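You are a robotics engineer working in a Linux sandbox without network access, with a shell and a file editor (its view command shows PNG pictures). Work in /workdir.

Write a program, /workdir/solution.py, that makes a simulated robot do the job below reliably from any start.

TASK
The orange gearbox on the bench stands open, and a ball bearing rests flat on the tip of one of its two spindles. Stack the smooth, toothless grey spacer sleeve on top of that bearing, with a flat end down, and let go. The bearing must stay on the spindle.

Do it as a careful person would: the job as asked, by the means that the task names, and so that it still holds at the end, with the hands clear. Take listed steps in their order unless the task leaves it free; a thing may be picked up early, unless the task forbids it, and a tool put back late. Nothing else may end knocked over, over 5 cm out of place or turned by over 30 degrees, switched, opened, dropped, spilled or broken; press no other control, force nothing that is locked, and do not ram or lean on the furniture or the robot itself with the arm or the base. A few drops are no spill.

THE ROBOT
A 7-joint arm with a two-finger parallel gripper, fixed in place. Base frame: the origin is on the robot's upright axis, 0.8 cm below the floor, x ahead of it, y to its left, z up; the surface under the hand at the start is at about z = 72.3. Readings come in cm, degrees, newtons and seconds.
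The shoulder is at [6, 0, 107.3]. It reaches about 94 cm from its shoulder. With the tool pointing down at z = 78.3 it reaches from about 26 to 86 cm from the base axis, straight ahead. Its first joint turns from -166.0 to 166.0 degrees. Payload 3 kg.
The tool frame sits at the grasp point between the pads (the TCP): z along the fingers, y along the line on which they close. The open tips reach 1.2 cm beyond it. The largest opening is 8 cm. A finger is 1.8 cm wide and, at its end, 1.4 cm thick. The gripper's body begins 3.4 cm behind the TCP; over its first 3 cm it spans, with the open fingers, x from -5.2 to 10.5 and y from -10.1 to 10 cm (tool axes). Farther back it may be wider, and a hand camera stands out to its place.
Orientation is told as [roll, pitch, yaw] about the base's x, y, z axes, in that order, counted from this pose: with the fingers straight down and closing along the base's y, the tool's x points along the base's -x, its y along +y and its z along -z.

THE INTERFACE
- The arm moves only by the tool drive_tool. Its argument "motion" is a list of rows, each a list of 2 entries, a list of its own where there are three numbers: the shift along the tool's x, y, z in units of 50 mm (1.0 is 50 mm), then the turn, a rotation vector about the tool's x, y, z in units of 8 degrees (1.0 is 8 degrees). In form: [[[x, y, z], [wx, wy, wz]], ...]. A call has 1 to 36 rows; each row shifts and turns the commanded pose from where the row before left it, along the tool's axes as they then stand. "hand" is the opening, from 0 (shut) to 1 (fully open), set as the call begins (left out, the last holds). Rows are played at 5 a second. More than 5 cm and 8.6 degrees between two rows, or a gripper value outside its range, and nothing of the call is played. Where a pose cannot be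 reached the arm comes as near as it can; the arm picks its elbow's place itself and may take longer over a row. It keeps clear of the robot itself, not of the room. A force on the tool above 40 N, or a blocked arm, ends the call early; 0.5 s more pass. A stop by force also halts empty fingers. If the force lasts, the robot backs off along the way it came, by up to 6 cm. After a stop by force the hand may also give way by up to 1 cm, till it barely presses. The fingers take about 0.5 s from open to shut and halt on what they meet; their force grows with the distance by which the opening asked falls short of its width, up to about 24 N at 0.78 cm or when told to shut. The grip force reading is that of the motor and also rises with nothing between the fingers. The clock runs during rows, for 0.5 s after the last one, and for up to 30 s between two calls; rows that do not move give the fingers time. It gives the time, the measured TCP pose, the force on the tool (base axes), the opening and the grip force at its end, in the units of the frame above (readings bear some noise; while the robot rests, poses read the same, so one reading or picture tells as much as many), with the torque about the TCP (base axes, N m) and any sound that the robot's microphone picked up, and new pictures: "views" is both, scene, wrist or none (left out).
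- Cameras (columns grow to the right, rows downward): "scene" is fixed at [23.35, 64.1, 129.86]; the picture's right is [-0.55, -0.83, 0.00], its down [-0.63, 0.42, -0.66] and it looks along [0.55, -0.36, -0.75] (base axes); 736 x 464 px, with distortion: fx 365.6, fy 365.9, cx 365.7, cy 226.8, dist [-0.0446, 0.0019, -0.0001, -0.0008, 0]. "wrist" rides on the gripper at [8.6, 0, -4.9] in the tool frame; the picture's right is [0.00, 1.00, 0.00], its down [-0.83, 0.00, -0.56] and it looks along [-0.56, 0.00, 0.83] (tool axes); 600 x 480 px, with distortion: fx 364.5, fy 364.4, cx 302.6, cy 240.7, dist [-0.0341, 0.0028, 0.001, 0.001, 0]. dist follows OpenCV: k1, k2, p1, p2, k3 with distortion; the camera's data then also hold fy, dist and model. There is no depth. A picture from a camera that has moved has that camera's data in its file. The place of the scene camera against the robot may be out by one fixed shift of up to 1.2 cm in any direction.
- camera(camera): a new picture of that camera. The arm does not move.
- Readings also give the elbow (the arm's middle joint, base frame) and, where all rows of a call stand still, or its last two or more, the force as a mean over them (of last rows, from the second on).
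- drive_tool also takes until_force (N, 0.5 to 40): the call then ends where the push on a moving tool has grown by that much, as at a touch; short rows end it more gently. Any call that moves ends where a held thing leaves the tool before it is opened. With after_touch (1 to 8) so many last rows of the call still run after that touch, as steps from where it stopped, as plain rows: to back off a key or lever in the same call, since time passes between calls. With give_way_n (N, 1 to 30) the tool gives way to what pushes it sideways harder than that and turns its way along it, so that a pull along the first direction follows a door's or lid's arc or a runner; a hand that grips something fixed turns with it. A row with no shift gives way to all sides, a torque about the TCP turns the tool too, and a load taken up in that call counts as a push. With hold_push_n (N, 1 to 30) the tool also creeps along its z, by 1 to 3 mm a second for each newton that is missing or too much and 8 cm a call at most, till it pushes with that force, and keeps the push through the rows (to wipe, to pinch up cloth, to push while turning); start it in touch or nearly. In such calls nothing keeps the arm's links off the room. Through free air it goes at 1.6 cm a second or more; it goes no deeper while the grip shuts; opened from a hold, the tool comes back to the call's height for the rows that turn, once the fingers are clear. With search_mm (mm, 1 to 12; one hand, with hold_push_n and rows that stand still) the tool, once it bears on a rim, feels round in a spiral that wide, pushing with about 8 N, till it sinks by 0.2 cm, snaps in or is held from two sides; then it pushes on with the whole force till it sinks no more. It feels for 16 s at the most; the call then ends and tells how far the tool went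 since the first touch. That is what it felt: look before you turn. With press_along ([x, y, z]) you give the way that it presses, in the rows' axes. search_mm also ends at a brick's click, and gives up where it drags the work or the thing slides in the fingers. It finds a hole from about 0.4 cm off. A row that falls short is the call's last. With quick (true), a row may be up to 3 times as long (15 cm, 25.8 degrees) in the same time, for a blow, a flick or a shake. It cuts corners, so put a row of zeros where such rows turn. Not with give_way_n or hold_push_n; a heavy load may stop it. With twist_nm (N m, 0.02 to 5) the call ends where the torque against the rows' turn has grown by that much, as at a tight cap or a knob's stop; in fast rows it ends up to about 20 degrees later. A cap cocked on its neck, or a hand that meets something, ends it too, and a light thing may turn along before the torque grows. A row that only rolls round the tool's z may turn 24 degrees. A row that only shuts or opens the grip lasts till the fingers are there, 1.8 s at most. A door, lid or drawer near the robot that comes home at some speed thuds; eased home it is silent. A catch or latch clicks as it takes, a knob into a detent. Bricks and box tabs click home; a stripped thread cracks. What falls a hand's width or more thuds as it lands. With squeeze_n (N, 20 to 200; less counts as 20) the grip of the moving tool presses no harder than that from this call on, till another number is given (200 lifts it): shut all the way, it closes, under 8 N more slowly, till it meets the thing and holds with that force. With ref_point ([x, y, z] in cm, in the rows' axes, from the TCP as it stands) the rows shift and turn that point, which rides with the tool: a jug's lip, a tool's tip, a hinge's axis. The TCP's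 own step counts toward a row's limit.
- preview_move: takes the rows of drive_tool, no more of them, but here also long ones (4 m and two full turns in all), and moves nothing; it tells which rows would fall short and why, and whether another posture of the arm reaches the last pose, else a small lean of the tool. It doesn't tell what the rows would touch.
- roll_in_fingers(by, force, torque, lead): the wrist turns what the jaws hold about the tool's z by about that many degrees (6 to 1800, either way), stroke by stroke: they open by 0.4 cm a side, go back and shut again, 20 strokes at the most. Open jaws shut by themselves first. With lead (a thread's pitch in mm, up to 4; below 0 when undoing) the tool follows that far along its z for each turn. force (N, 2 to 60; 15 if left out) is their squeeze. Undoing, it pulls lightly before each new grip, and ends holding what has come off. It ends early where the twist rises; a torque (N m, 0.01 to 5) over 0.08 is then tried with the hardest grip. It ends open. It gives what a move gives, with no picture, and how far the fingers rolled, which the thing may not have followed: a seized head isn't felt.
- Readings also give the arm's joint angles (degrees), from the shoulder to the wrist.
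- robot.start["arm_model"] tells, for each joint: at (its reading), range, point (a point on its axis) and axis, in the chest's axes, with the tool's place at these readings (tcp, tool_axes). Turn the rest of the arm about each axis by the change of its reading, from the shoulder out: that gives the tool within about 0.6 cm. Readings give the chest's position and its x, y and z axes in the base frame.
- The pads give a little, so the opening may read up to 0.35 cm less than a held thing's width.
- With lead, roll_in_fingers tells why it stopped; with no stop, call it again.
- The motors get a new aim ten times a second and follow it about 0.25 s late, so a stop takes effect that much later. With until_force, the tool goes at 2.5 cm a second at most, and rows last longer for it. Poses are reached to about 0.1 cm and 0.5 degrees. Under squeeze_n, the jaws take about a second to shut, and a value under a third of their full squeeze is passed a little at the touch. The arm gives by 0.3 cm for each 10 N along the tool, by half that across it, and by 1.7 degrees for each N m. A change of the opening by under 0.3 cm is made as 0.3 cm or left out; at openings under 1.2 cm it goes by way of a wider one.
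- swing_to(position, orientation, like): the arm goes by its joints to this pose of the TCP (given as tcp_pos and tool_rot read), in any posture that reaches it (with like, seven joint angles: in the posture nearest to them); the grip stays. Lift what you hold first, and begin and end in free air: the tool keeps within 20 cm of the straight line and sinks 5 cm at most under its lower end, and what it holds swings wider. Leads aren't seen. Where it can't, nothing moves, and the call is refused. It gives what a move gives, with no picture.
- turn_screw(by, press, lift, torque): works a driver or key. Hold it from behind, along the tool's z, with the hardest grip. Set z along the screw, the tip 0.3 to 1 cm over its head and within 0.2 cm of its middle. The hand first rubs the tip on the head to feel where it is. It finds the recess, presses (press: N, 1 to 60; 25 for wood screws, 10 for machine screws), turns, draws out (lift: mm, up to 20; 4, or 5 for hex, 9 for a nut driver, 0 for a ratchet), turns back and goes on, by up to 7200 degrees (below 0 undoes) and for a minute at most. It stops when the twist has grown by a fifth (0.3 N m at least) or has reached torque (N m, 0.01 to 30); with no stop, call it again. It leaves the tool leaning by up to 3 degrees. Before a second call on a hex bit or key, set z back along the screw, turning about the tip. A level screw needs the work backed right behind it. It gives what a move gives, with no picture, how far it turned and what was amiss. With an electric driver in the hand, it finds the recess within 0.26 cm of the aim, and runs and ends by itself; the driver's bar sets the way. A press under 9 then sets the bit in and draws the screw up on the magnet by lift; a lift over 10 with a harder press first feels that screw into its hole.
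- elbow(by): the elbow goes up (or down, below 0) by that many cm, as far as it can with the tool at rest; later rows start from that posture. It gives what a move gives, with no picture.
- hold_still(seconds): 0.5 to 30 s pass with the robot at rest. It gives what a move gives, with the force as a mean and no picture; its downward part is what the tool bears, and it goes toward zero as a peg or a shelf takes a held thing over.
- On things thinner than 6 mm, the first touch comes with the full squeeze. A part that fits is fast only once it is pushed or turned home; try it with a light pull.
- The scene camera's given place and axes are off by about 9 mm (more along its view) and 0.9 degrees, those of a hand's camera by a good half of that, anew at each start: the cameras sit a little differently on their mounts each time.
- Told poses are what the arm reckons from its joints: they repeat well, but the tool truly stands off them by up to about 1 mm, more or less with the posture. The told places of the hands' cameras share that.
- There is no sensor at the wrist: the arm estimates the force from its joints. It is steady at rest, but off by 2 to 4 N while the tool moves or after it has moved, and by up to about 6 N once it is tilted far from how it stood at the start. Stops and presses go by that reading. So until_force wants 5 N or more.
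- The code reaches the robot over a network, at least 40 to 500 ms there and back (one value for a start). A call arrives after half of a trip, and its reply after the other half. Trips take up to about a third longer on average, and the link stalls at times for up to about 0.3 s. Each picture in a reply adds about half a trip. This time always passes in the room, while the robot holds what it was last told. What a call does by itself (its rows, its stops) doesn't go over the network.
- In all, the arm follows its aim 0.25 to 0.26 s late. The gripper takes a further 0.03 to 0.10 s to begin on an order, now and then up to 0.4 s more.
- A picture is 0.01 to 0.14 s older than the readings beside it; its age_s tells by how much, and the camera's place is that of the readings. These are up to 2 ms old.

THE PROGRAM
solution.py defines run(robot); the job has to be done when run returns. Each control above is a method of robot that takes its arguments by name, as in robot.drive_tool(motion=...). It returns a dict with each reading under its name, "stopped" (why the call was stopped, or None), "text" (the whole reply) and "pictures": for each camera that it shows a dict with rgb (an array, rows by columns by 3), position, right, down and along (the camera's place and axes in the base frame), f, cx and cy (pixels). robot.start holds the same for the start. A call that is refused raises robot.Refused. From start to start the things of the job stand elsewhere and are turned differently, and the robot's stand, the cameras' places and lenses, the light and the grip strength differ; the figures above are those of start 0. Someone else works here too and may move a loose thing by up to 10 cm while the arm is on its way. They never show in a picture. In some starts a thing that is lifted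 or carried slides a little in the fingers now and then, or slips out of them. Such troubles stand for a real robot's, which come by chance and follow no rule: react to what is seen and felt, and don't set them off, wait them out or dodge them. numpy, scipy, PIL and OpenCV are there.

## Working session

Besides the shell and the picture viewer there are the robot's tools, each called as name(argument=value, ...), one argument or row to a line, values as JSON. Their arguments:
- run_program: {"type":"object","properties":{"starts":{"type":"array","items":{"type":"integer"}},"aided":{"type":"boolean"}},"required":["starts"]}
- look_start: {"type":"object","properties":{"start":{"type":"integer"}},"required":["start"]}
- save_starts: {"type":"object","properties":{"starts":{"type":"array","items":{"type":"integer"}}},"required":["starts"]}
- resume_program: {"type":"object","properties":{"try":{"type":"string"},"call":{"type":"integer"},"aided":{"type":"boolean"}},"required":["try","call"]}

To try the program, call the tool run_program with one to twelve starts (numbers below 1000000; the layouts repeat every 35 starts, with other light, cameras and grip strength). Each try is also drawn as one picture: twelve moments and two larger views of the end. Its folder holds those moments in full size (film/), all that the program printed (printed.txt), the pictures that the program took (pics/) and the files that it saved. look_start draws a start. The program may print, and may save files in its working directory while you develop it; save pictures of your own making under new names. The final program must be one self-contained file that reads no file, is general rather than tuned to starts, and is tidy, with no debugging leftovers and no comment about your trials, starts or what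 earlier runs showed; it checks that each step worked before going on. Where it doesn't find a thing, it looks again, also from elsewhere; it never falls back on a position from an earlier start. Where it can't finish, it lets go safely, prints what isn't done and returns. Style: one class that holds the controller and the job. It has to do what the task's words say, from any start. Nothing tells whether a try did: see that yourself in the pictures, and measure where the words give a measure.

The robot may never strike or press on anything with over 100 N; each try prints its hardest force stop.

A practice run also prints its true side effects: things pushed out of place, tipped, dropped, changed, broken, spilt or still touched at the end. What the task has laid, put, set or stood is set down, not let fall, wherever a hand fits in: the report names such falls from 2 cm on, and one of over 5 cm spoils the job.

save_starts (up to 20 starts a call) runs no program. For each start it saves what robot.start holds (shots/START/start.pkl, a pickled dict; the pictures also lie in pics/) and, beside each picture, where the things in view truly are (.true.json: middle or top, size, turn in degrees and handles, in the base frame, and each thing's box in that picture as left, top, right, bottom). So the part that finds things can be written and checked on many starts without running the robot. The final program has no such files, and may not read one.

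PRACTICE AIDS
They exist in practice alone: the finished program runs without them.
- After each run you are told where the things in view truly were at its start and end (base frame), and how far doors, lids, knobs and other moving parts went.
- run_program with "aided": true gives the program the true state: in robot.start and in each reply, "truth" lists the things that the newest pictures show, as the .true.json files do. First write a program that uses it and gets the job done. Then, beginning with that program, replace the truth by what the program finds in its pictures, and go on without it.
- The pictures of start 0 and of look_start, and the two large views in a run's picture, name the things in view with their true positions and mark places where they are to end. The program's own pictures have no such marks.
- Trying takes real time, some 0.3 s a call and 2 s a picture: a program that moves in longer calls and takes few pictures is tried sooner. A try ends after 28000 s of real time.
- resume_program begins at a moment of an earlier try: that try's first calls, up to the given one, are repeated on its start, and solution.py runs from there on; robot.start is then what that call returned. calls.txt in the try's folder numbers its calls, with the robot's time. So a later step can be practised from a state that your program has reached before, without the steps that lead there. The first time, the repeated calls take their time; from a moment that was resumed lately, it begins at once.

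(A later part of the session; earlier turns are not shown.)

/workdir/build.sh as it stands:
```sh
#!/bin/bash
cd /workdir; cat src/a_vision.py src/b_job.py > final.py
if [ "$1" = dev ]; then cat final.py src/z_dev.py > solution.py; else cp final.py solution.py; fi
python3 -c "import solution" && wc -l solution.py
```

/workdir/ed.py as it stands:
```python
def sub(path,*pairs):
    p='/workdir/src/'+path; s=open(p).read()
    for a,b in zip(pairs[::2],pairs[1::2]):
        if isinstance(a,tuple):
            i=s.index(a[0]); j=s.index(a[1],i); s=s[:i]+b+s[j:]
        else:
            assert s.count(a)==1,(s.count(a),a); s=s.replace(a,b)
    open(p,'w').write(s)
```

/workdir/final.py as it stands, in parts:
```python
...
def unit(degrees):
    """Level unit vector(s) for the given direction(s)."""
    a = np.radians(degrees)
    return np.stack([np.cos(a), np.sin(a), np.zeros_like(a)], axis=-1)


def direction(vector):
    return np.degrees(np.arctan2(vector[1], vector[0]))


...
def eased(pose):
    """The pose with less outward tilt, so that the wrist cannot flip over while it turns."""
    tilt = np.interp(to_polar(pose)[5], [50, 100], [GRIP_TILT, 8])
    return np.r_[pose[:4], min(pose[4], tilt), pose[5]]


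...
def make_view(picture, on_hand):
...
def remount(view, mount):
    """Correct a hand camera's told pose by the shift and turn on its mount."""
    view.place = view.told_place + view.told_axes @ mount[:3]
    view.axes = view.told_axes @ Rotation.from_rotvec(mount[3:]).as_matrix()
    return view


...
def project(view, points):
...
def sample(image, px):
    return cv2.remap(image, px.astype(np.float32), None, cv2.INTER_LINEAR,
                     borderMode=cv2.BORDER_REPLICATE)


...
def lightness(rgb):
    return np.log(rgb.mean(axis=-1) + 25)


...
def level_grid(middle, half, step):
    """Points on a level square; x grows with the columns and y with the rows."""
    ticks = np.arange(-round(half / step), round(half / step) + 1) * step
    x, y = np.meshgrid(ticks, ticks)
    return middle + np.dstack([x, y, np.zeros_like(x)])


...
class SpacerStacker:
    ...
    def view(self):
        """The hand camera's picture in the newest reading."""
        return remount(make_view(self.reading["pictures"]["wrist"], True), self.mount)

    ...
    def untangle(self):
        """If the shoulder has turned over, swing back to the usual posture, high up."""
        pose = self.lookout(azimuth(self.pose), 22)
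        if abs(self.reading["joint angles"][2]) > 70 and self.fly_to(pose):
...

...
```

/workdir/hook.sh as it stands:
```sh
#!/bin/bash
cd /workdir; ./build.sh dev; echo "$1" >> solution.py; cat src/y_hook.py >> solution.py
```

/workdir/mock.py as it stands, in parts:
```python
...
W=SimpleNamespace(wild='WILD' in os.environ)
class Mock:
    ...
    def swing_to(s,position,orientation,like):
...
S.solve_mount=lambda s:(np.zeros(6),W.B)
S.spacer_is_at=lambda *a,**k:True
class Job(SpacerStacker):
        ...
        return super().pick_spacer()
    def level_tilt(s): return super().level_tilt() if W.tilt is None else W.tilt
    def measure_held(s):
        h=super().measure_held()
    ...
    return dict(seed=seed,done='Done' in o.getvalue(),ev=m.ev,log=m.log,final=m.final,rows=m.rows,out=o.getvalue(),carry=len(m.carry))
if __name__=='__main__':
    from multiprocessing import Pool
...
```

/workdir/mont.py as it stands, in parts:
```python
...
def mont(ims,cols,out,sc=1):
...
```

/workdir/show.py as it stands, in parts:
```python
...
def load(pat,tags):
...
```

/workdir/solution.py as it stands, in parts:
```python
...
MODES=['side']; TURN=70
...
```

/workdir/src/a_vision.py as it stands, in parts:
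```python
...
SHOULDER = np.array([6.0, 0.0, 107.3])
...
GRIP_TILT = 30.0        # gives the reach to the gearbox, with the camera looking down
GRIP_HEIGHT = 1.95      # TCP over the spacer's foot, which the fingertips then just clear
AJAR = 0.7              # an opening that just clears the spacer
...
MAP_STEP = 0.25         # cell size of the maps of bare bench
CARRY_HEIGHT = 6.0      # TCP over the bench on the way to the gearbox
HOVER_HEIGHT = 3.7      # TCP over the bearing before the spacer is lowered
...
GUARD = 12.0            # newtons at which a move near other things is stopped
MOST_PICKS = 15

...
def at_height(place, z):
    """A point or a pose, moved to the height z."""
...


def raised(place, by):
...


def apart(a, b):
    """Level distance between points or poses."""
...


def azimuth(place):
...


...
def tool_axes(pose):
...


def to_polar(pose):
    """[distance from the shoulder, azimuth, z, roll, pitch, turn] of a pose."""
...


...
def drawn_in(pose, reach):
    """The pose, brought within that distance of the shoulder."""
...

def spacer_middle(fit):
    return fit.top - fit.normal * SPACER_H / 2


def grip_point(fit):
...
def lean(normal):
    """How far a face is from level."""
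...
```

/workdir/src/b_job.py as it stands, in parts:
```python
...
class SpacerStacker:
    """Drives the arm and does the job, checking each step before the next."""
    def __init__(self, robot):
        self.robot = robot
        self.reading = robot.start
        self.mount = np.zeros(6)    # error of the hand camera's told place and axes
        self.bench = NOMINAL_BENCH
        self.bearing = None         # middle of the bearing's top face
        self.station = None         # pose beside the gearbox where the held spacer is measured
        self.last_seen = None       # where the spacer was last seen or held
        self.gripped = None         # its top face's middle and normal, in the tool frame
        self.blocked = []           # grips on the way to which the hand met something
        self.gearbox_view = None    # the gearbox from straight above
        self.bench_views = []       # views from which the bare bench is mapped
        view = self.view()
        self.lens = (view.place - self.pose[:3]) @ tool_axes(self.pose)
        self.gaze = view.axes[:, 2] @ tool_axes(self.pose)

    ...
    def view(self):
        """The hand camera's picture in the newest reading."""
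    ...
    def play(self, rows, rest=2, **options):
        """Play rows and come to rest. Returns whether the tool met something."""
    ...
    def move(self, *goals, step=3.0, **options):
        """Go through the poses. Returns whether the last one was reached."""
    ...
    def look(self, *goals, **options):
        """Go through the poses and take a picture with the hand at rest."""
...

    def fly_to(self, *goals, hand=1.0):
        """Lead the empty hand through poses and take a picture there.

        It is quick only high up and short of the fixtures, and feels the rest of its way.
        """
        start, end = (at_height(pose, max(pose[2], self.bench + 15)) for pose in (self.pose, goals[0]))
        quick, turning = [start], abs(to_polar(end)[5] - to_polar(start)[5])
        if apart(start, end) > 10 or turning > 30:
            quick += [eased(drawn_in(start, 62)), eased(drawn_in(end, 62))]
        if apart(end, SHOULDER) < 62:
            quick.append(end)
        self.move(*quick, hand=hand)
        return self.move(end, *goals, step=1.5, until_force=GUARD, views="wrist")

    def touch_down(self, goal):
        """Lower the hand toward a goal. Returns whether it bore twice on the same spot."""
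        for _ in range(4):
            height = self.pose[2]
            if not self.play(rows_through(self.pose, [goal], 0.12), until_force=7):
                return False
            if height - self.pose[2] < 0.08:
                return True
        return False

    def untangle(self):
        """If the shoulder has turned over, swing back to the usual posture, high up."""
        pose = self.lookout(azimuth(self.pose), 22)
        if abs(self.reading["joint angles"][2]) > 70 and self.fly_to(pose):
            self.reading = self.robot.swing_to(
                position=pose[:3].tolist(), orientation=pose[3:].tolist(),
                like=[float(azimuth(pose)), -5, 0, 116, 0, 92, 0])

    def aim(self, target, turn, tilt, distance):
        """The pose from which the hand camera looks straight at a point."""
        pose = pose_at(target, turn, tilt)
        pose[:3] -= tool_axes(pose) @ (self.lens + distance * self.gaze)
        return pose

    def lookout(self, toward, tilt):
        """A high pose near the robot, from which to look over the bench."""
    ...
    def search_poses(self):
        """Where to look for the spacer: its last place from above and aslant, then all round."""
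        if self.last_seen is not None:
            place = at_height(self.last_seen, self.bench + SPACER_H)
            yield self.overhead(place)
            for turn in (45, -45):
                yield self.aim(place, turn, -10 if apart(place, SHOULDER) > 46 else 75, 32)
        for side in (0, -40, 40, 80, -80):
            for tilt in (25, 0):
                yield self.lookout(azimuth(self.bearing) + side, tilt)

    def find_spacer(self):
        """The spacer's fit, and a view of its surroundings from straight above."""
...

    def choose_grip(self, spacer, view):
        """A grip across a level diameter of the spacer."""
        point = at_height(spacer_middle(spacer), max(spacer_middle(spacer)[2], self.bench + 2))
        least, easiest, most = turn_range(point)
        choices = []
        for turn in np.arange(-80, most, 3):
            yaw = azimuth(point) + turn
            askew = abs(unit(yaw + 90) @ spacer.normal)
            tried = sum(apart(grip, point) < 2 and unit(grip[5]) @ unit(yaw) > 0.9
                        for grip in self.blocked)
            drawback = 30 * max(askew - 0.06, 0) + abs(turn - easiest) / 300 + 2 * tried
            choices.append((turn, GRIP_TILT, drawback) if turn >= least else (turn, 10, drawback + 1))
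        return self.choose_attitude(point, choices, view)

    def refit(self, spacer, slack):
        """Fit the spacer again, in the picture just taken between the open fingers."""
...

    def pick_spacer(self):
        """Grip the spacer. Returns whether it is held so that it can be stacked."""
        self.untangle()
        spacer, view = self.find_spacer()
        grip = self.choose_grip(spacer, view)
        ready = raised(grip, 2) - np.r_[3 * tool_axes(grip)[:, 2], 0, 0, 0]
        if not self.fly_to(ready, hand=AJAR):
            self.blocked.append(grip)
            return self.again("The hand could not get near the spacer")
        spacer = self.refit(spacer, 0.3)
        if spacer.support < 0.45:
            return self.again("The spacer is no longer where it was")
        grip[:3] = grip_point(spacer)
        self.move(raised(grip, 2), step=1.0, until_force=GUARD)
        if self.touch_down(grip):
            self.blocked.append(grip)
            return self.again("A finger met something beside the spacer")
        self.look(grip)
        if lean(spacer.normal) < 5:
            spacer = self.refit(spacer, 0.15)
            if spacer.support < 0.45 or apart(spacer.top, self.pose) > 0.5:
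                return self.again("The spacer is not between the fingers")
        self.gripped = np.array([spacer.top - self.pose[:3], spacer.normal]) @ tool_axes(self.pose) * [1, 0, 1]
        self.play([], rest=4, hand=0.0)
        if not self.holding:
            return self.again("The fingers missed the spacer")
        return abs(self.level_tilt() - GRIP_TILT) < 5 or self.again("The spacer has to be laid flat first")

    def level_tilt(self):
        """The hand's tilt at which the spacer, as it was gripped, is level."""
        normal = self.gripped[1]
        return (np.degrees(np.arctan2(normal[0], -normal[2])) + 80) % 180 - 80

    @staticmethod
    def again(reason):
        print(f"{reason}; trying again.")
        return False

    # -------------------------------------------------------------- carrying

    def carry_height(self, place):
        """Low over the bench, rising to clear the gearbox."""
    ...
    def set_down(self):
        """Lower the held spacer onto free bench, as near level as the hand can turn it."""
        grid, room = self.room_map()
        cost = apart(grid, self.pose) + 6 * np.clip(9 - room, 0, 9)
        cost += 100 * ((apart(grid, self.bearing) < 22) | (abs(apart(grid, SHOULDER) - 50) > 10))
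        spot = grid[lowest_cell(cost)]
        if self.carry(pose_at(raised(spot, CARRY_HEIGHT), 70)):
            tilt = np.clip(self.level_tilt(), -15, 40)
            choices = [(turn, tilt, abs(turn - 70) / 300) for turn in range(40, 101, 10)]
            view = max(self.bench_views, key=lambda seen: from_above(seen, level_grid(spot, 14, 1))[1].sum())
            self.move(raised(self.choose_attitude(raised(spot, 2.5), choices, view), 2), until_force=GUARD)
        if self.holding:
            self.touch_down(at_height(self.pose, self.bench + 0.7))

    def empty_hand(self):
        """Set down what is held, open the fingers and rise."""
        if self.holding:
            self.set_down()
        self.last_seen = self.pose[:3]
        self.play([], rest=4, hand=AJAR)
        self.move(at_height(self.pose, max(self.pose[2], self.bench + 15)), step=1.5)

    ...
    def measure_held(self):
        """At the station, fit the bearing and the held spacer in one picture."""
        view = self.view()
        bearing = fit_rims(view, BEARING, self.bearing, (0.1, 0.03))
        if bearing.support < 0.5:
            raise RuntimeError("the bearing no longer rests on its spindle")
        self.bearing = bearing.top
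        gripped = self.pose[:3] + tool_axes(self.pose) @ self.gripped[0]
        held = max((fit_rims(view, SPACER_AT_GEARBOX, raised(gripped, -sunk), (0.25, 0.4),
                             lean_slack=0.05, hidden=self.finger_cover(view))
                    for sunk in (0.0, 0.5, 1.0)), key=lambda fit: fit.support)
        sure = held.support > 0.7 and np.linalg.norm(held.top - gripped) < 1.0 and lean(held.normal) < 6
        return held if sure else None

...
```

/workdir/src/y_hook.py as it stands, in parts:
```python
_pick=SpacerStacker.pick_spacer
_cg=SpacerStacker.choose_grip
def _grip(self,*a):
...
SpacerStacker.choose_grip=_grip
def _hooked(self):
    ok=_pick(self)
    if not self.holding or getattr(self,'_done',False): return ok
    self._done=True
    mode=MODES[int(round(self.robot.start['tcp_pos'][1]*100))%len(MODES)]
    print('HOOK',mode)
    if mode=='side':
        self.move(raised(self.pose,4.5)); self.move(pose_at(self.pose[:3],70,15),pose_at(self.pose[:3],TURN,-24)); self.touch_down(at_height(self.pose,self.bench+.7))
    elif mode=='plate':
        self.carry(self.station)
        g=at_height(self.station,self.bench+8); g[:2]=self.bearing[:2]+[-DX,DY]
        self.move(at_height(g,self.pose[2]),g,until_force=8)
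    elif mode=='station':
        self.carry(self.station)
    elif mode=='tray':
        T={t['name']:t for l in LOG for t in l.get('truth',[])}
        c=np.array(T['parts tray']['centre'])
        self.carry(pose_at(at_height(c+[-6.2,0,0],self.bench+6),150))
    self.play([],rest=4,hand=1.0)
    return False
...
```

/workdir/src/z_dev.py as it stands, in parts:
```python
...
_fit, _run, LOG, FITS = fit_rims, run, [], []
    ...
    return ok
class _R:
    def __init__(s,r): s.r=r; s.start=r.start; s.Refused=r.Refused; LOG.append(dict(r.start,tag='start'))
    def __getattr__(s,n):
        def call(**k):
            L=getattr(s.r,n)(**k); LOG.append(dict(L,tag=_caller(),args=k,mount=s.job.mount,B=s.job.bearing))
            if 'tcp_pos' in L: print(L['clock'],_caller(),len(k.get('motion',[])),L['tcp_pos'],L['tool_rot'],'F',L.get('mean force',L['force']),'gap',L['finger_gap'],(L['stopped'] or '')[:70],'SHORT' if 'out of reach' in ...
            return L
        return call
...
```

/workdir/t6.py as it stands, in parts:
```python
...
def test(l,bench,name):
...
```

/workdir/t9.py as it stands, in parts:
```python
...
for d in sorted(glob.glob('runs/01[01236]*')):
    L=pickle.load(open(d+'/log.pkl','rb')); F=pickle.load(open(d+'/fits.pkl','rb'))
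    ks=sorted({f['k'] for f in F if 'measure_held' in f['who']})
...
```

```bash
cd /workdir && python3 - <<'E'
import pickle,glob,numpy as np
L=pickle.load(open('runs/018_start24/log.pkl','rb')); last=None
for l in L:
    for t in l.get('truth',[]):
        if 'tray' in t['name'] and (t['centre'],t['yaw'])!=last: last=(t['centre'],t['yaw']); print(l['clock'],l['tag'],last)
for d in sorted(glob.glob('runs/00[789]*')+glob.glob('runs/01[012]*')):
    L=pickle.load(open(d+'/log.pkl','rb')); o=[]
    for k,l in enumerate(L):
        if 'left the tool' in (l.get('stopped') or ''):
            T=[t for m in L[k+1:] for t in m.get('truth',[]) if 'spacer' in t['name']]
            o.append((T[0]['tilt'],round(float(np.linalg.norm(np.array(T[0]['centre'][:2])-l['tcp_pos'][:2])),1)) if T else None)
    if o: print(d[5:],o)
E
for s in 6 17 19 36 59 63 64 102 118; do echo == $s; WILD=1 python3 mock.py $s .5 1.99 2 | head -n 3; done; python3 ov.py '018_start*' "key=='spacer' and 'refit' in who and sup>.4" 5 300
```

```text
4.0 look/move ([36.2, 41.0, 71.8], -84.0)
54.9 look/move ([36.1, 41.0, 71.8], -84.0)
73.0  ([34.9, 40.8, 71.8], -88.0)
007_start8 [(92, 14.0)]
008_start13 [(0, 0.9), (180, 7.8)]
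008_start6 [(0, 2.1)]
008_start9 [(0, 3.0), (0, 0.8), (0, 5.5), (0, 0.2)]
010_start1 [(0, 4.9), (0, 3.9), (180, 1.4), (153, 1.5)]
010_start13 [(0, 7.9)]
010_start8 [(0, 5.2), (0, 4.5), (0, 5.0)]
011_start9 [(0, 2.7), (0, 6.6), (0, 6.4), (0, 2.9)]
012_start11 [(0, 2.3), (0, 3.0)]
== 6
fly_to [46, 79, 89, 0, 30, 58] [100, 12, -13, 131, -24, 59, -35] 
fly_to [46, 79, 89, 0, 30, 58] [100, 12, -13, 131, -24, 59, -35] 
fly_to [57, 89, 88, 2, 75, 34] [110, 77, -27, 38, -12, 134, -39] out of reach
== 17
fly_to [46, 10, 90, 0, 30, 58] [3, 12, 15, 131, -29, 62, -31] 
fly_to [46, 10, 90, 0, 30, 58] [3, 12, 15, 131, -29, 62, -31] 
fly_to [57, 20, 89, 1, 75, 33] [35, 75, -13, 36, -22, 137, -35] out of reach
== 19
pick_spacer [53, 55, 73, 0, 30, 70] [-83, -48, 146, 117, 0, 39, -57] 
pick_spacer [53, 55, 73, 0, 30, 70] [-83, -48, 146, 117, 0, 39, -57] 
carry [65, 69, 84, 1, 18, 184] [-92, -34, 164, 116, 32, 14, -207] out of reach
== 36
fly_to [45, 61, 88, 0, 30, 55] [63, 13, 6, 131, -27, 60, -29] 
fly_to [45, 61, 88, 0, 30, 55] [63, 13, 6, 131, -27, 60, -29] 
fly_to [58, 71, 88, 0, 75, 32] [82, 81, 0, 27, -34, 141, -33] out of reach
== 59
fly_to [46, 51, 89, 0, 30, 61] [28, 14, 31, 130, -35, 63, -29] 
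fly_to [46, 51, 89, 0, 30, 61] [28, 14, 31, 130, -35, 63, -29] 
fly_to [58, 60, 88, 3, 75, 35] [82, 85, -42, 26, 0, 139, -45] out of reach
== 63
pick_spacer [53, 85, 74, 0, 30, 70] [-38, -56, 133, 118, 23, 41, -72] 
pick_spacer [53, 85, 74, 0, 30, 70] [-38, -56, 133, 118, 23, 41, -72] 
carry [63, 86, 83, 0, 24, 174] [-72, -34, 163, 121, 42, 4, -205] out of reach
== 64
fly_to [46, 73, 90, 0, 30, 56] [57, 12, 24, 131, -30, 64, -28] 
fly_to [46, 73, 90, 0, 30, 56] [57, 12, 24, 131, -30, 64, -28] 
fly_to [58, 82, 89, 0, 75, 32] [104, 83, -41, 28, -3, 139, -45] out of reach
== 102
fly_to [46, 69, 88, 0, 30, 59] [36, 17, 41, 130, -38, 64, -25] 
fly_to [46, 69, 88, 0, 30, 59] [36, 17, 41, 130, -38, 64, -25] 
fly_to [58, 78, 87, 3, 75, 35] [98, 85, -35, 25, -5, 139, -43] out of reach
== 118
pick_spacer [55, 69, 74, 0, 30, -62] [-73, -59, 129, 106, 71, 77, 13] 
carry [62, 69, 83, 0, 8, 151] [-83, -34, 153, 116, 22, 28, -164] 
carry [65, 71, 85, 1, 18, 184] [-90, -32, 163, 118, 30, 15, -206] out of reach
```

View /tmp/a.png

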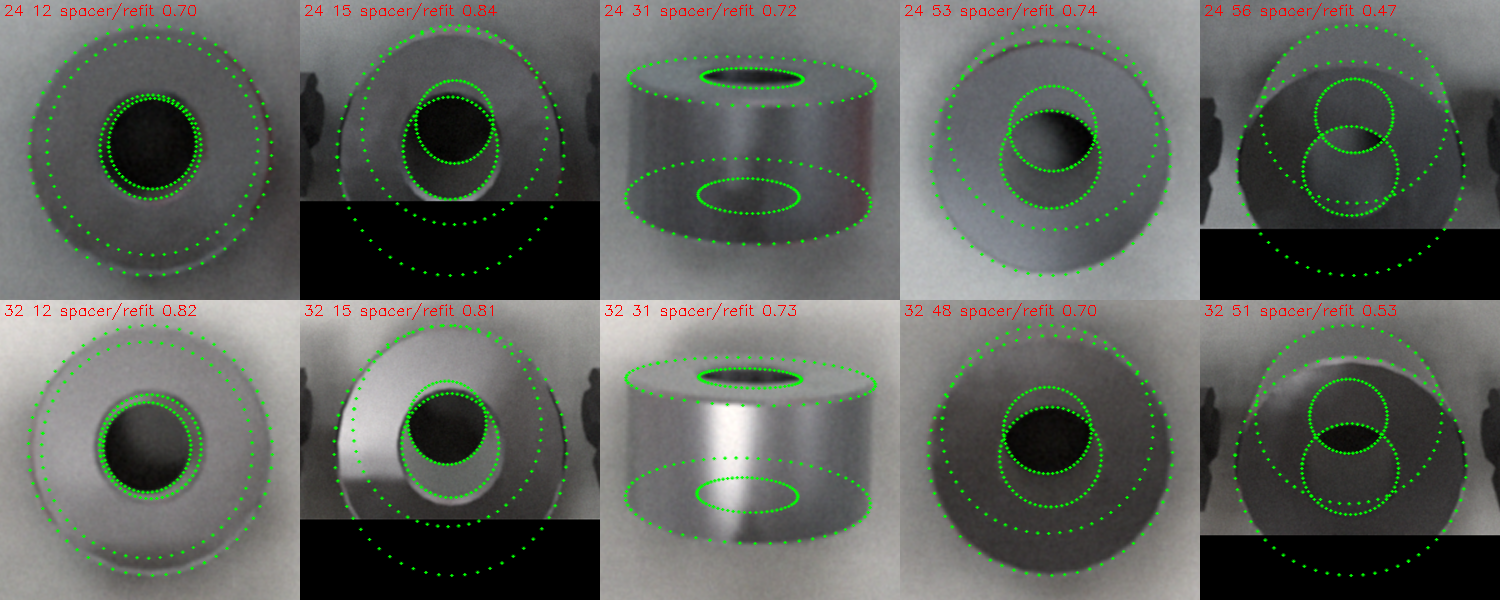

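```bash
cd /workdir
cat > t10.py <<'E'
import sys,pickle,glob
from final import *
from mont import mont
def items(pat='01[0-9]*'):
    for d in sorted(glob.glob('runs/'+pat)):
        try: L=pickle.load(open(d+'/log.pkl','rb')); F=pickle.load(open(d+'/fits.pkl','rb'))
        except FileNotFoundError: continue
        seen=set()
        for f in F:
            if f['key']!='spacer' or not f['err'] or f['sup']<.4 or f['k'] in seen or max(map(abs,f['err'][:2]))>.3 or 6<f['err'][3]<174: continue
            seen.add(f['k']); l=L[f['k']]; v=remount(make_view(l['pictures']['wrist'],True),l['mount'])
            dist=np.linalg.norm(v.place-f['top'])
            kind='over' if 'find' in f['who'] else ('ready' if dist>11.5 else 'grip') if 'pick' in f['who'] else 'station' if 'held' in f['who'] else 'hover' if 'lower' in f['who'] else 'end'
            yield d[5:].replace('start',''),kind,f['err'][3]>90,v,f,l
def crop(v,f,half=2.4,step=.02):
    g=level_grid(f['top'],half,step); im=sample(v.rgb,project(v,g))[...,::-1]
    return np.clip(im*110/im.mean(),0,255).astype(np.uint8).copy()
if __name__=='__main__':
    I=list(items()); ims=[]
    for n in ('010_1','016_12','016_20','018_24','018_32'):
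        for kind,fl in (('over',0),('over',1),('ready',0),('ready',1),('grip',0),('grip',1)):
            x=[i for i in I if i[0]==n and i[1]==kind and i[2]==fl]
            im=crop(*x[-1][3:5]) if x else np.zeros((241,241,3),np.uint8); cv2.putText(im,f'{n} {kind} {fl}',(3,15),0,.5,(0,0,255),1); ims.append(im)
    mont(ims,6,'/tmp/a.png')
E
python3 t10.py
```

```text
(no output)
```

View /tmp/a.png

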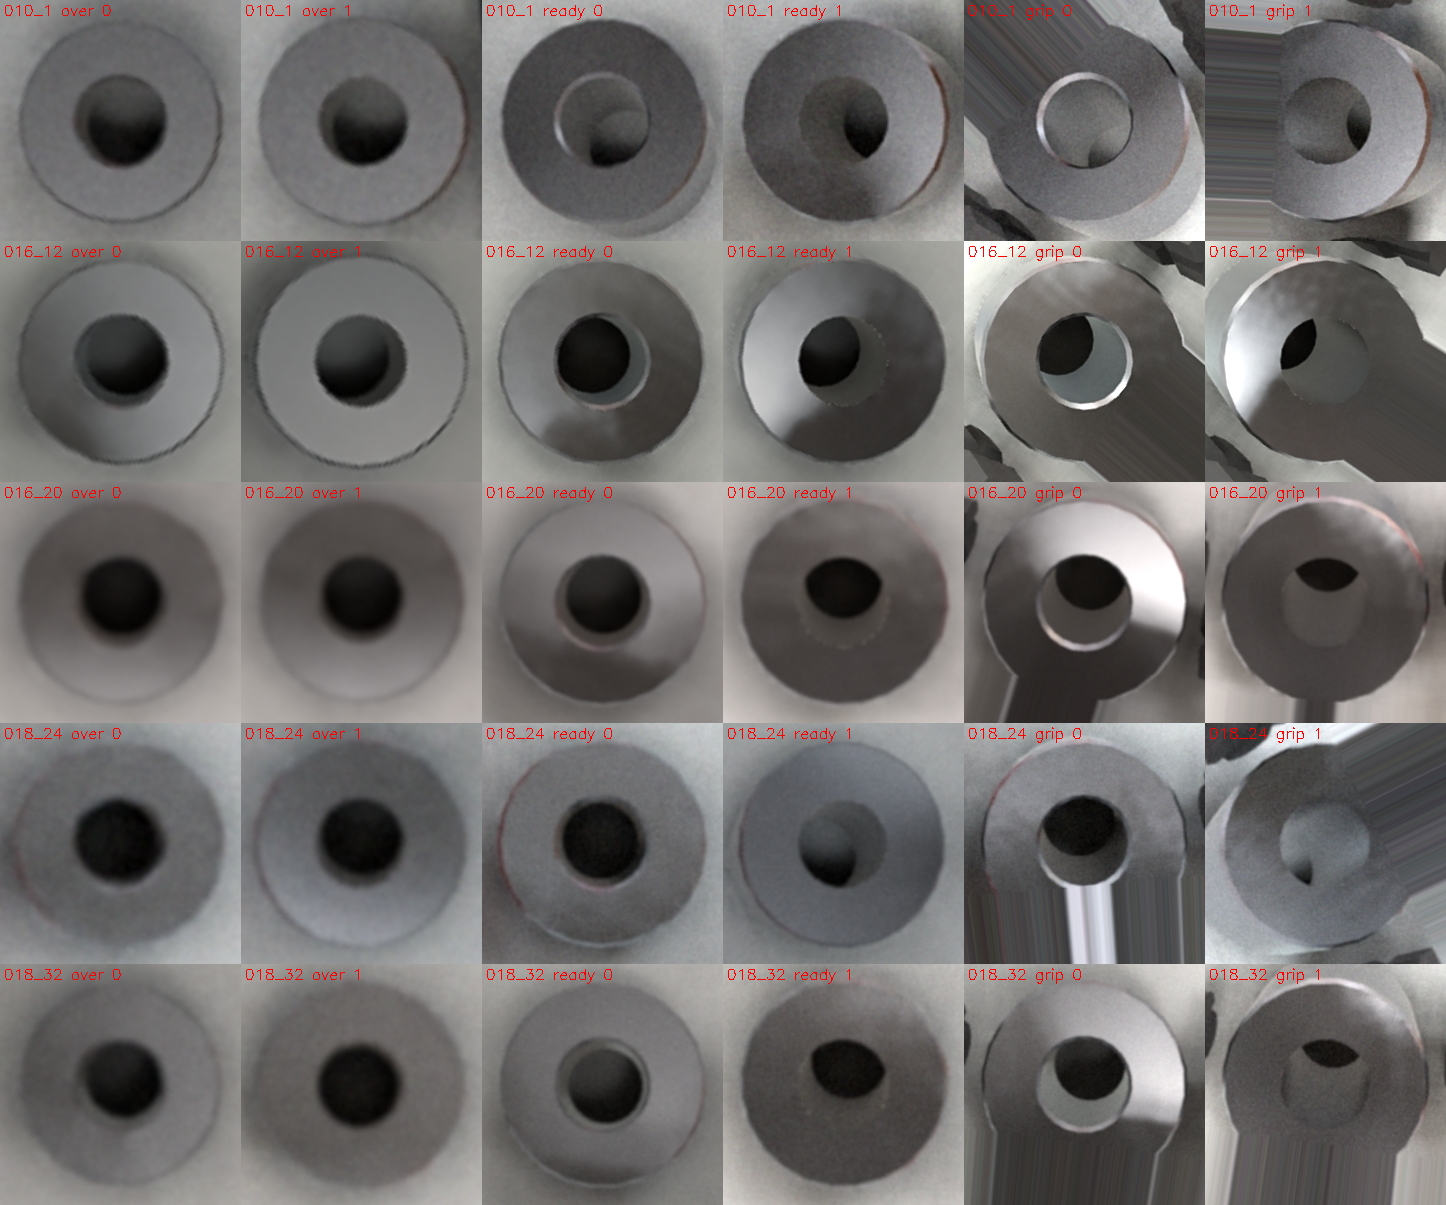

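```bash
cd /workdir && cat > t11.py <<'E'
from t10 import *
import collections
def glint(view, top):
    away = direction(top - view.place) + np.linspace(-50, 50, 41)
    points = top + unit(away)[:, None] * np.linspace(0.65, 1.15, 26)[:, None]
    light = ndimage.uniform_filter1d(lightness(sample(view.rgb, project(view, points))), 5, axis=0)
    ridge = light[:, 7:19].max(axis=1) - np.maximum(light[:, :4].mean(axis=1), light[:, -4:].mean(axis=1))
    return np.median(ridge)
R=collections.defaultdict(list)
for n,kind,fl,v,f,l in items('0[01][0-9]*'):
    R[kind,fl].append((round(float(glint(v,f['top'])),2),n,round(float(f['sup']),2)))
for k in sorted(R):
    x=sorted(R[k]); print(k,len(x),'med',x[len(x)//2][0],x[::-1][:5] if k[1] else x[:5],'minsup',min(i[2] for i in x))
E
python3 t11.py
```

```text
('end', False) 26 med 0.21 [(-0.08, '010_2', 1.0), (-0.07, '010_30', 0.82), (-0.06, '009_0', 0.82), (-0.06, '011_15', 0.97), (-0.06, '011_30', 0.9)] minsup 0.78
('end', True) 4 med 0.01 [(0.01, '018_32', 0.97), (0.01, '018_24', 0.95), (0.01, '016_20', 0.97), (-0.0, '016_12', 0.95)] minsup 0.95
('grip', False) 49 med 0.57 [(-0.01, '010_13', 0.82), (-0.01, '010_13', 0.82), (-0.01, '011_15', 0.8), (-0.0, '010_8', 0.87), (-0.0, '010_8', 0.88)] minsup 0.69
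('grip', True) 5 med -0.01 [(0.01, '018_32', 0.53), (-0.01, '016_20', 0.56), (-0.01, '010_1', 0.76), (-0.02, '016_12', 0.61), (-0.03, '018_24', 0.47)] minsup 0.47
('hover', False) 98 med 0.37 [(-0.01, '010_13', 1.0), (-0.01, '010_13', 1.0), (-0.01, '010_8', 1.0), (-0.01, '010_8', 1.0), (-0.01, '011_15', 0.95)] minsup 0.82
('hover', True) 12 med 0.05 [(0.1, '018_32', 1.0), (0.09, '018_32', 1.0), (0.09, '016_20', 0.9), (0.08, '018_32', 1.0), (0.08, '016_20', 0.9)] minsup 0.9
('over', False) 78 med -0.02 [(-0.13, '011_15', 0.93), (-0.11, '010_13', 0.98), (-0.11, '013_16', 0.91), (-0.07, '016_16', 0.99), (-0.06, '013_18', 0.97)] minsup 0.71
('over', True) 8 med -0.0 [(0.01, '016_12', 0.99), (0.01, '010_1', 0.94), (-0.0, '018_32', 0.75), (-0.0, '018_24', 0.76), (-0.0, '016_20', 0.8)] minsup 0.75
('ready', False) 50 med 0.54 [(-0.01, '018_32', 0.82), (0.01, '011_15', 0.83), (0.02, '011_9', 0.84), (0.03, '010_1', 0.81), (0.03, '011_9', 0.85)] minsup 0.65
('ready', True) 5 med 0.03 [(0.05, '016_20', 0.72), (0.03, '016_12', 0.74), (0.03, '010_1', 0.7), (0.01, '018_32', 0.7), (0.0, '018_24', 0.74)] minsup 0.7
('station', False) 30 med 0.25 [(-0.01, '013_18', 0.83), (-0.0, '011_15', 0.86), (0.03, '012_3', 0.82), (0.08, '012_11', 0.86), (0.1, '016_16', 0.82)] minsup 0.8
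('station', True) 4 med -0.01 [(-0.0, '016_20', 0.85), (-0.01, '016_12', 0.89), (-0.02, '018_24', 0.94), (-0.03, '018_32', 0.97)] minsup 0.85
```

```bash
cd /workdir && cat > t12.py <<'E'
from t10 import *
exec(open('t11.py').read().split('R=coll')[0])
I=[i for i in items('0[01][0-9]*') if i[1]=='grip']
I.sort(key=lambda i:glint(i[3],i[4]['top'])); ims=[]
for n,kind,fl,v,f,l in I[:30]:
    c=project(v,f['top']).astype(int); im=cv2.getRectSubPix(v.rgb,(120,120),(float(c[0]),float(c[1])))[...,::-1]
    im=cv2.resize(np.clip(im*110/im.mean(),0,255).astype(np.uint8),None,fx=2,fy=2,interpolation=cv2.INTER_CUBIC)
    cv2.putText(im,f'{n} {int(fl)} {glint(v,f["top"]):.2f} y{c[1]}',(3,15),0,.5,(0,0,255),1); ims.append(im)
mont(ims,6,'/tmp/a.png')
E
python3 t12.py
```

```text
(no output)
```

View /tmp/a.png

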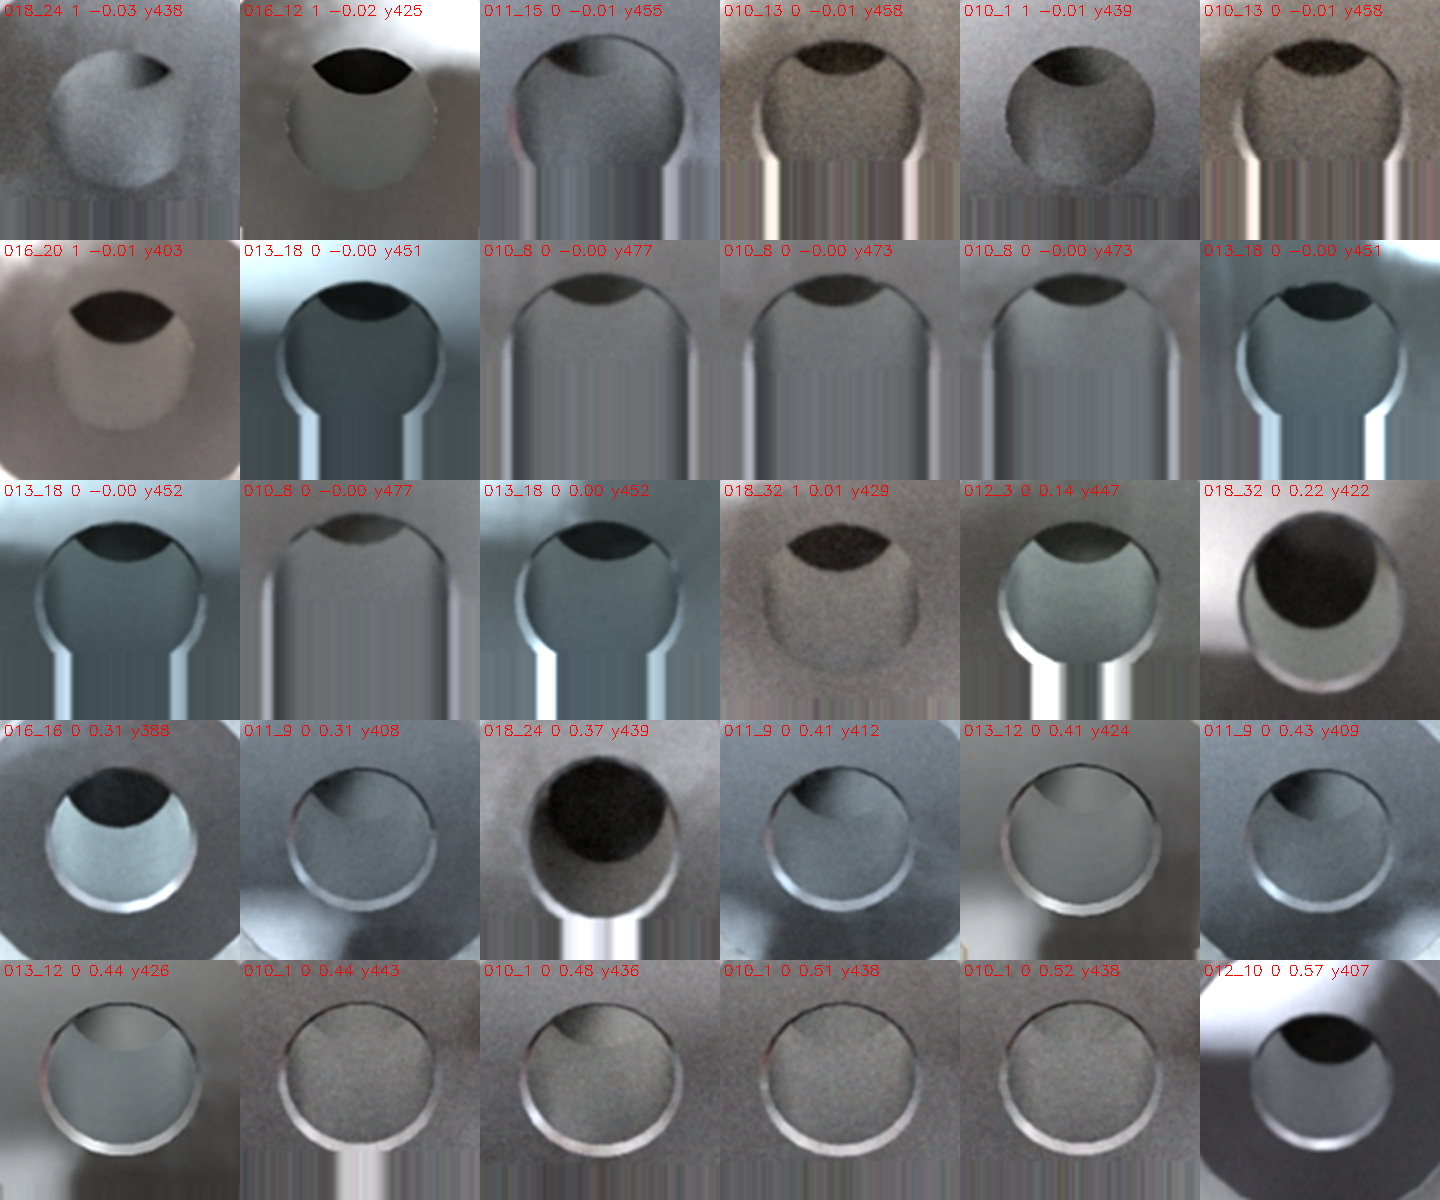

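```bash
cd /workdir && python3 - <<'E'
from ed import sub
sub('a_vision.py',
'''def spacer_middle(fit):''','''def chamfer_glint(view, top):
    """How brightly the far side of the bore's chamfer shines. Only one end has this chamfer."""
    away = direction(top - view.place) + np.linspace(-60, 60, 41)
    points = top + unit(away)[:, None] * np.linspace(0.65, 1.15, 26)[:, None]
    light = ndimage.uniform_filter1d(lightness(sample(view.rgb, project(view, points))), 5, axis=0)
    beside = np.maximum(light[:, :4].mean(axis=1), light[:, -4:].mean(axis=1))
    return np.percentile(light[:, 7:19].max(axis=1) - beside, 70)


def spacer_middle(fit):''',
'''GRIP_HEIGHT = 1.95 ''','''TIPPING_TILTS = 48, -24  # gripped and set down at these, the spacer comes to lie on its side
GRIP_HEIGHT = 1.95 ''','MOST_PICKS = 15','MOST_PICKS = 20\nMOST_TURNOVERS = 3')
sub('b_job.py',
('    def fly_to(','    def touch_down'),
'''    def aloft(self, pose):
        """The pose, at least high enough to clear the things on the bench."""
        return at_height(pose, max(pose[2], self.bench + 15))

    def fly_to(self, goal, hand=1.0):
        """Lead the empty hand to a pose and take a picture. Returns whether it got there.

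        It is quick only high up and short of the fixtures, and feels the rest of its way.
        """
        if abs(self.reading["joint angles"][2]) > 70:
            self.untangle()
        start, end = self.aloft(self.pose), self.aloft(goal)
        quick = [start]
        if apart(start, end) > 10 or abs(to_polar(end)[5] - to_polar(start)[5]) > 30:
            quick += [eased(drawn_in(pose, CLEAR_REACH)) for pose in (start, end)]
        if apart(end, SHOULDER) < CLEAR_REACH:
            quick.append(end)
        self.move(*quick, hand=hand)
        return self.move(end, goal, step=1.5, until_force=GUARD, views="wrist")

    def untangle(self):
        """Swing the shoulder back to its usual posture, high up."""
        start, pose = self.aloft(self.pose), self.lookout(azimuth(self.pose), 22)
        if self.move(start, eased(drawn_in(start, CLEAR_REACH)), pose):
            self.reading = self.robot.swing_to(
                position=pose[:3].tolist(), orientation=pose[3:].tolist(),
                like=[float(azimuth(pose)), -5, 0, 116, 0, 92, 0])

''',
('''    def untangle(self):
        """If the shoulder''','    def aim('),'',
'''            for turn in (45, -45):
                yield self.aim(place, turn, -10 if apart(place, SHOULDER) > 46 else 75, 32)''',
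'''            for turn in (-48, 48):
                yield self.aim(place, turn, -10 if apart(place, SHOULDER) > 45 else 68, 32)''',
'def choose_grip(self, spacer, view):','def choose_grip(self, spacer, view, tilt):',
'choices.append((turn, GRIP_TILT, drawback) if turn >= least else (turn, 10, drawback + 1))',
'choices.append((turn, tilt, drawback) if turn >= least else (turn, 10, drawback + 1))',
('    def pick_spacer(','    @staticmethod'),
'''    def needs_turning_over(self, spacer):
        """Whether the end that was up at first is now down, as it may be after a fall."""
        if lean(spacer.normal) > 5 or abs(self.pose[4] - GRIP_TILT) > 5:
            return False
        chamfer_up = chamfer_glint(self.view(), spacer.top) > 0.12
        self.chamfer_was_up |= chamfer_up
        return self.chamfer_was_up and not chamfer_up and self.turnovers < MOST_TURNOVERS

    def pick_spacer(self):
        """Grip the spacer. Returns whether it is held so that it can be stacked."""
        spacer, view = self.find_spacer()
        overturned = False
        for tilt in (GRIP_TILT, TIPPING_TILTS[0]):
            grip = self.choose_grip(spacer, view, tilt)
            if not self.fly_to(raised(grip, 3.3), hand=AJAR):
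                self.blocked.append(grip)
                return self.again("The hand could not get near the spacer")
            spacer = self.refit(spacer, 0.3)
            if spacer.support < 0.45:
                return self.again("The spacer is no longer where it was")
            overturned |= self.needs_turning_over(spacer)
            if not overturned or not 36 < apart(grip, SHOULDER) < 61:
                break
        if not self.close_on(spacer, np.r_[grip_point(spacer), grip[3:]]):
            return False
        if grip[4] == TIPPING_TILTS[0]:
            self.laying_tilt = TIPPING_TILTS[1]
            self.turnovers += 1
        if overturned or abs(self.laying_tilt - GRIP_TILT) > 5:
            return self.again("The spacer has to be set upright first")
        return True

    def close_on(self, spacer, grip):
        """Lower the open fingers round the spacer and shut them. Returns whether they hold it."""
        self.move(raised(grip, 2), step=1.0, until_force=GUARD)
        if self.touch_down(grip) or self.fell_short:
            self.blocked.append(grip)
            return self.again("The fingers could not get down beside the spacer")
        self.look(grip)
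        if lean(spacer.normal) < 5:
            spacer = self.refit(spacer, 0.15)
            if spacer.support < 0.35 or apart(spacer.top, self.pose) > 0.5:
                return self.again("The spacer is not between the fingers")
        top, normal = np.array([spacer.top - self.pose[:3], spacer.normal]) @ tool_axes(self.pose)
        level_tilt = (np.degrees(np.arctan2(normal[0], -normal[2])) + 80) % 180 - 80
        self.gripped, self.laying_tilt = top * [1, 0, 1], np.clip(level_tilt, -15, 40)
        self.play([], rest=4, hand=0.0)
        return self.holding or self.again("The fingers missed the spacer")

''',
'''        self.gripped = None         # its top face's middle and normal, in the tool frame
''','''        self.gripped = None         # the middle of its top face, in the tool frame
        self.laying_tilt = None     # the hand's tilt at which it is to be set down
        self.chamfer_was_up = False
        self.turnovers = 0
''',
'self.gripped[0]','self.gripped',
'''            tilt = np.clip(self.level_tilt(), -15, 40)
            choices = [(turn, tilt, abs''','''            choices = [(turn, self.laying_tilt, abs''',
'self.move(at_height(self.pose, max(self.pose[2], self.bench + 15)), step=1.5)','self.move(self.aloft(self.pose), step=1.5)',
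'raised(spot, 2.5), choices, view), 2), until_force=GUARD)','raised(spot, 2.5), choices, view), 1.5), until_force=GUARD)')
sub('z_dev.py','class _R:','''_gl=chamfer_glint
def chamfer_glint(*a):
    g=_gl(*a); print('    GLINT %.2f'%g,FITS[-1]['err']); return g
class _R:''')
s=open('mock.py').read()
s=s.replace("    def level_tilt(s): return super().level_tilt() if W.tilt is None else W.tilt\n","""    def close_on(s,*a):
        ok=super().close_on(*a)
        if W.tilt is not None: s.laying_tilt=np.clip(W.tilt,-15,40)
        return ok
""").replace("S.spacer_is_at=","S.chamfer_glint=lambda *a:not(W.wild and W.rng.random()<.4)\nS.spacer_is_at=")
open('mock.py','w').write(s)
E
./build.sh; WILD=1 python3 mock.py 240 0.5 1.99
```

```text
973 solution.pymultiprocessing.pool.RemoteTraceback: 
"""
Traceback (most recent call last):
  File "/workdir/mock.py", line 85, in one
    with contextlib.redirect_stdout(o): Job(m).run()
                                        ~~~~~~~~~~^^
  File "/workdir/final.py", line 528, in run
    if self.pick_spacer() and self.carry(self.station):
       ~~~~~~~~~~~~~~~~^^
  File "/workdir/mock.py", line 58, in pick_spacer
    return super().pick_spacer()
           ~~~~~~~~~~~~~~~~~~~^^
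  File "/workdir/final.py", line 798, in pick_spacer
    spacer, view = self.find_spacer()
                   ~~~~~~~~~~~~~~~~^^
  File "/workdir/final.py", line 731, in find_spacer
    self.fly_to(pose)
    ~~~~~~~~~~~^^^^^^
  File "/workdir/final.py", line 594, in fly_to
    quick += [eased(drawn_in(pose, CLEAR_REACH)) for pose in (start, end)]
                                   ^^^^^^^^^^^
NameError: name 'CLEAR_REACH' is not defined
"""

The above exception was the direct cause of the following exception:

Traceback (most recent call last):
  File "/workdir/mock.py", line 94, in <module>
    R=Pool().map(one,[(i,anyturn,maxdraw) for i in range(n)])
NameError: name 'CLEAR_REACH' is not defined
```

```bash
cd /workdir && python3 - <<'E'
from ed import sub
sub('a_vision.py','CARRY_HEIGHT = 6.0 ','CLEAR_REACH = 62.0      # so far from the shoulder, the hand is short of the tall fixtures\nCARRY_HEIGHT = 6.0 ')
E
./build.sh; WILD=1 python3 mock.py 240 0.5 1.99 2>&1 | tail -n 4
```

```text
974 solution.py
done 240 of 240 first short Counter({'swing:untangle': 45, 'short:stack_stands': 1}) rows 606.5 carry 66.5
j3 [30. 45. 52. 57.] j5 [58. 80. 88. 96.]
failed [] short [(0, 'untangle'), (5, 'untangle'), (6, 'untangle'), (10, 'untangle'), (18, 'untangle'), (21, 'untangle'), (36, 'untangle'), (40, 'untangle'), (43, 'untangle'), (51, 'untangle'), (55, 'untangle'), (57, 'untangle'), (58, 'untangle'), (59, 'untangle'), (63, 'untangle')]
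```

```bash
cd /workdir && python3 - <<'E'
from ed import sub
sub('y_hook.py',('_cg=Spacer','def _hooked'),'''_nt=SpacerStacker.needs_turning_over
def _needs(self,s):
    r=_nt(self,s)
    return r or (MODES==['flip'] and self.turnovers==0)
SpacerStacker.needs_turning_over=_needs
''',"if not self.holding or getattr","if MODES==['flip'] or not self.holding or getattr")
E
./hook.sh "MODES=['flip']"
```

```text
1012 solution.py
```

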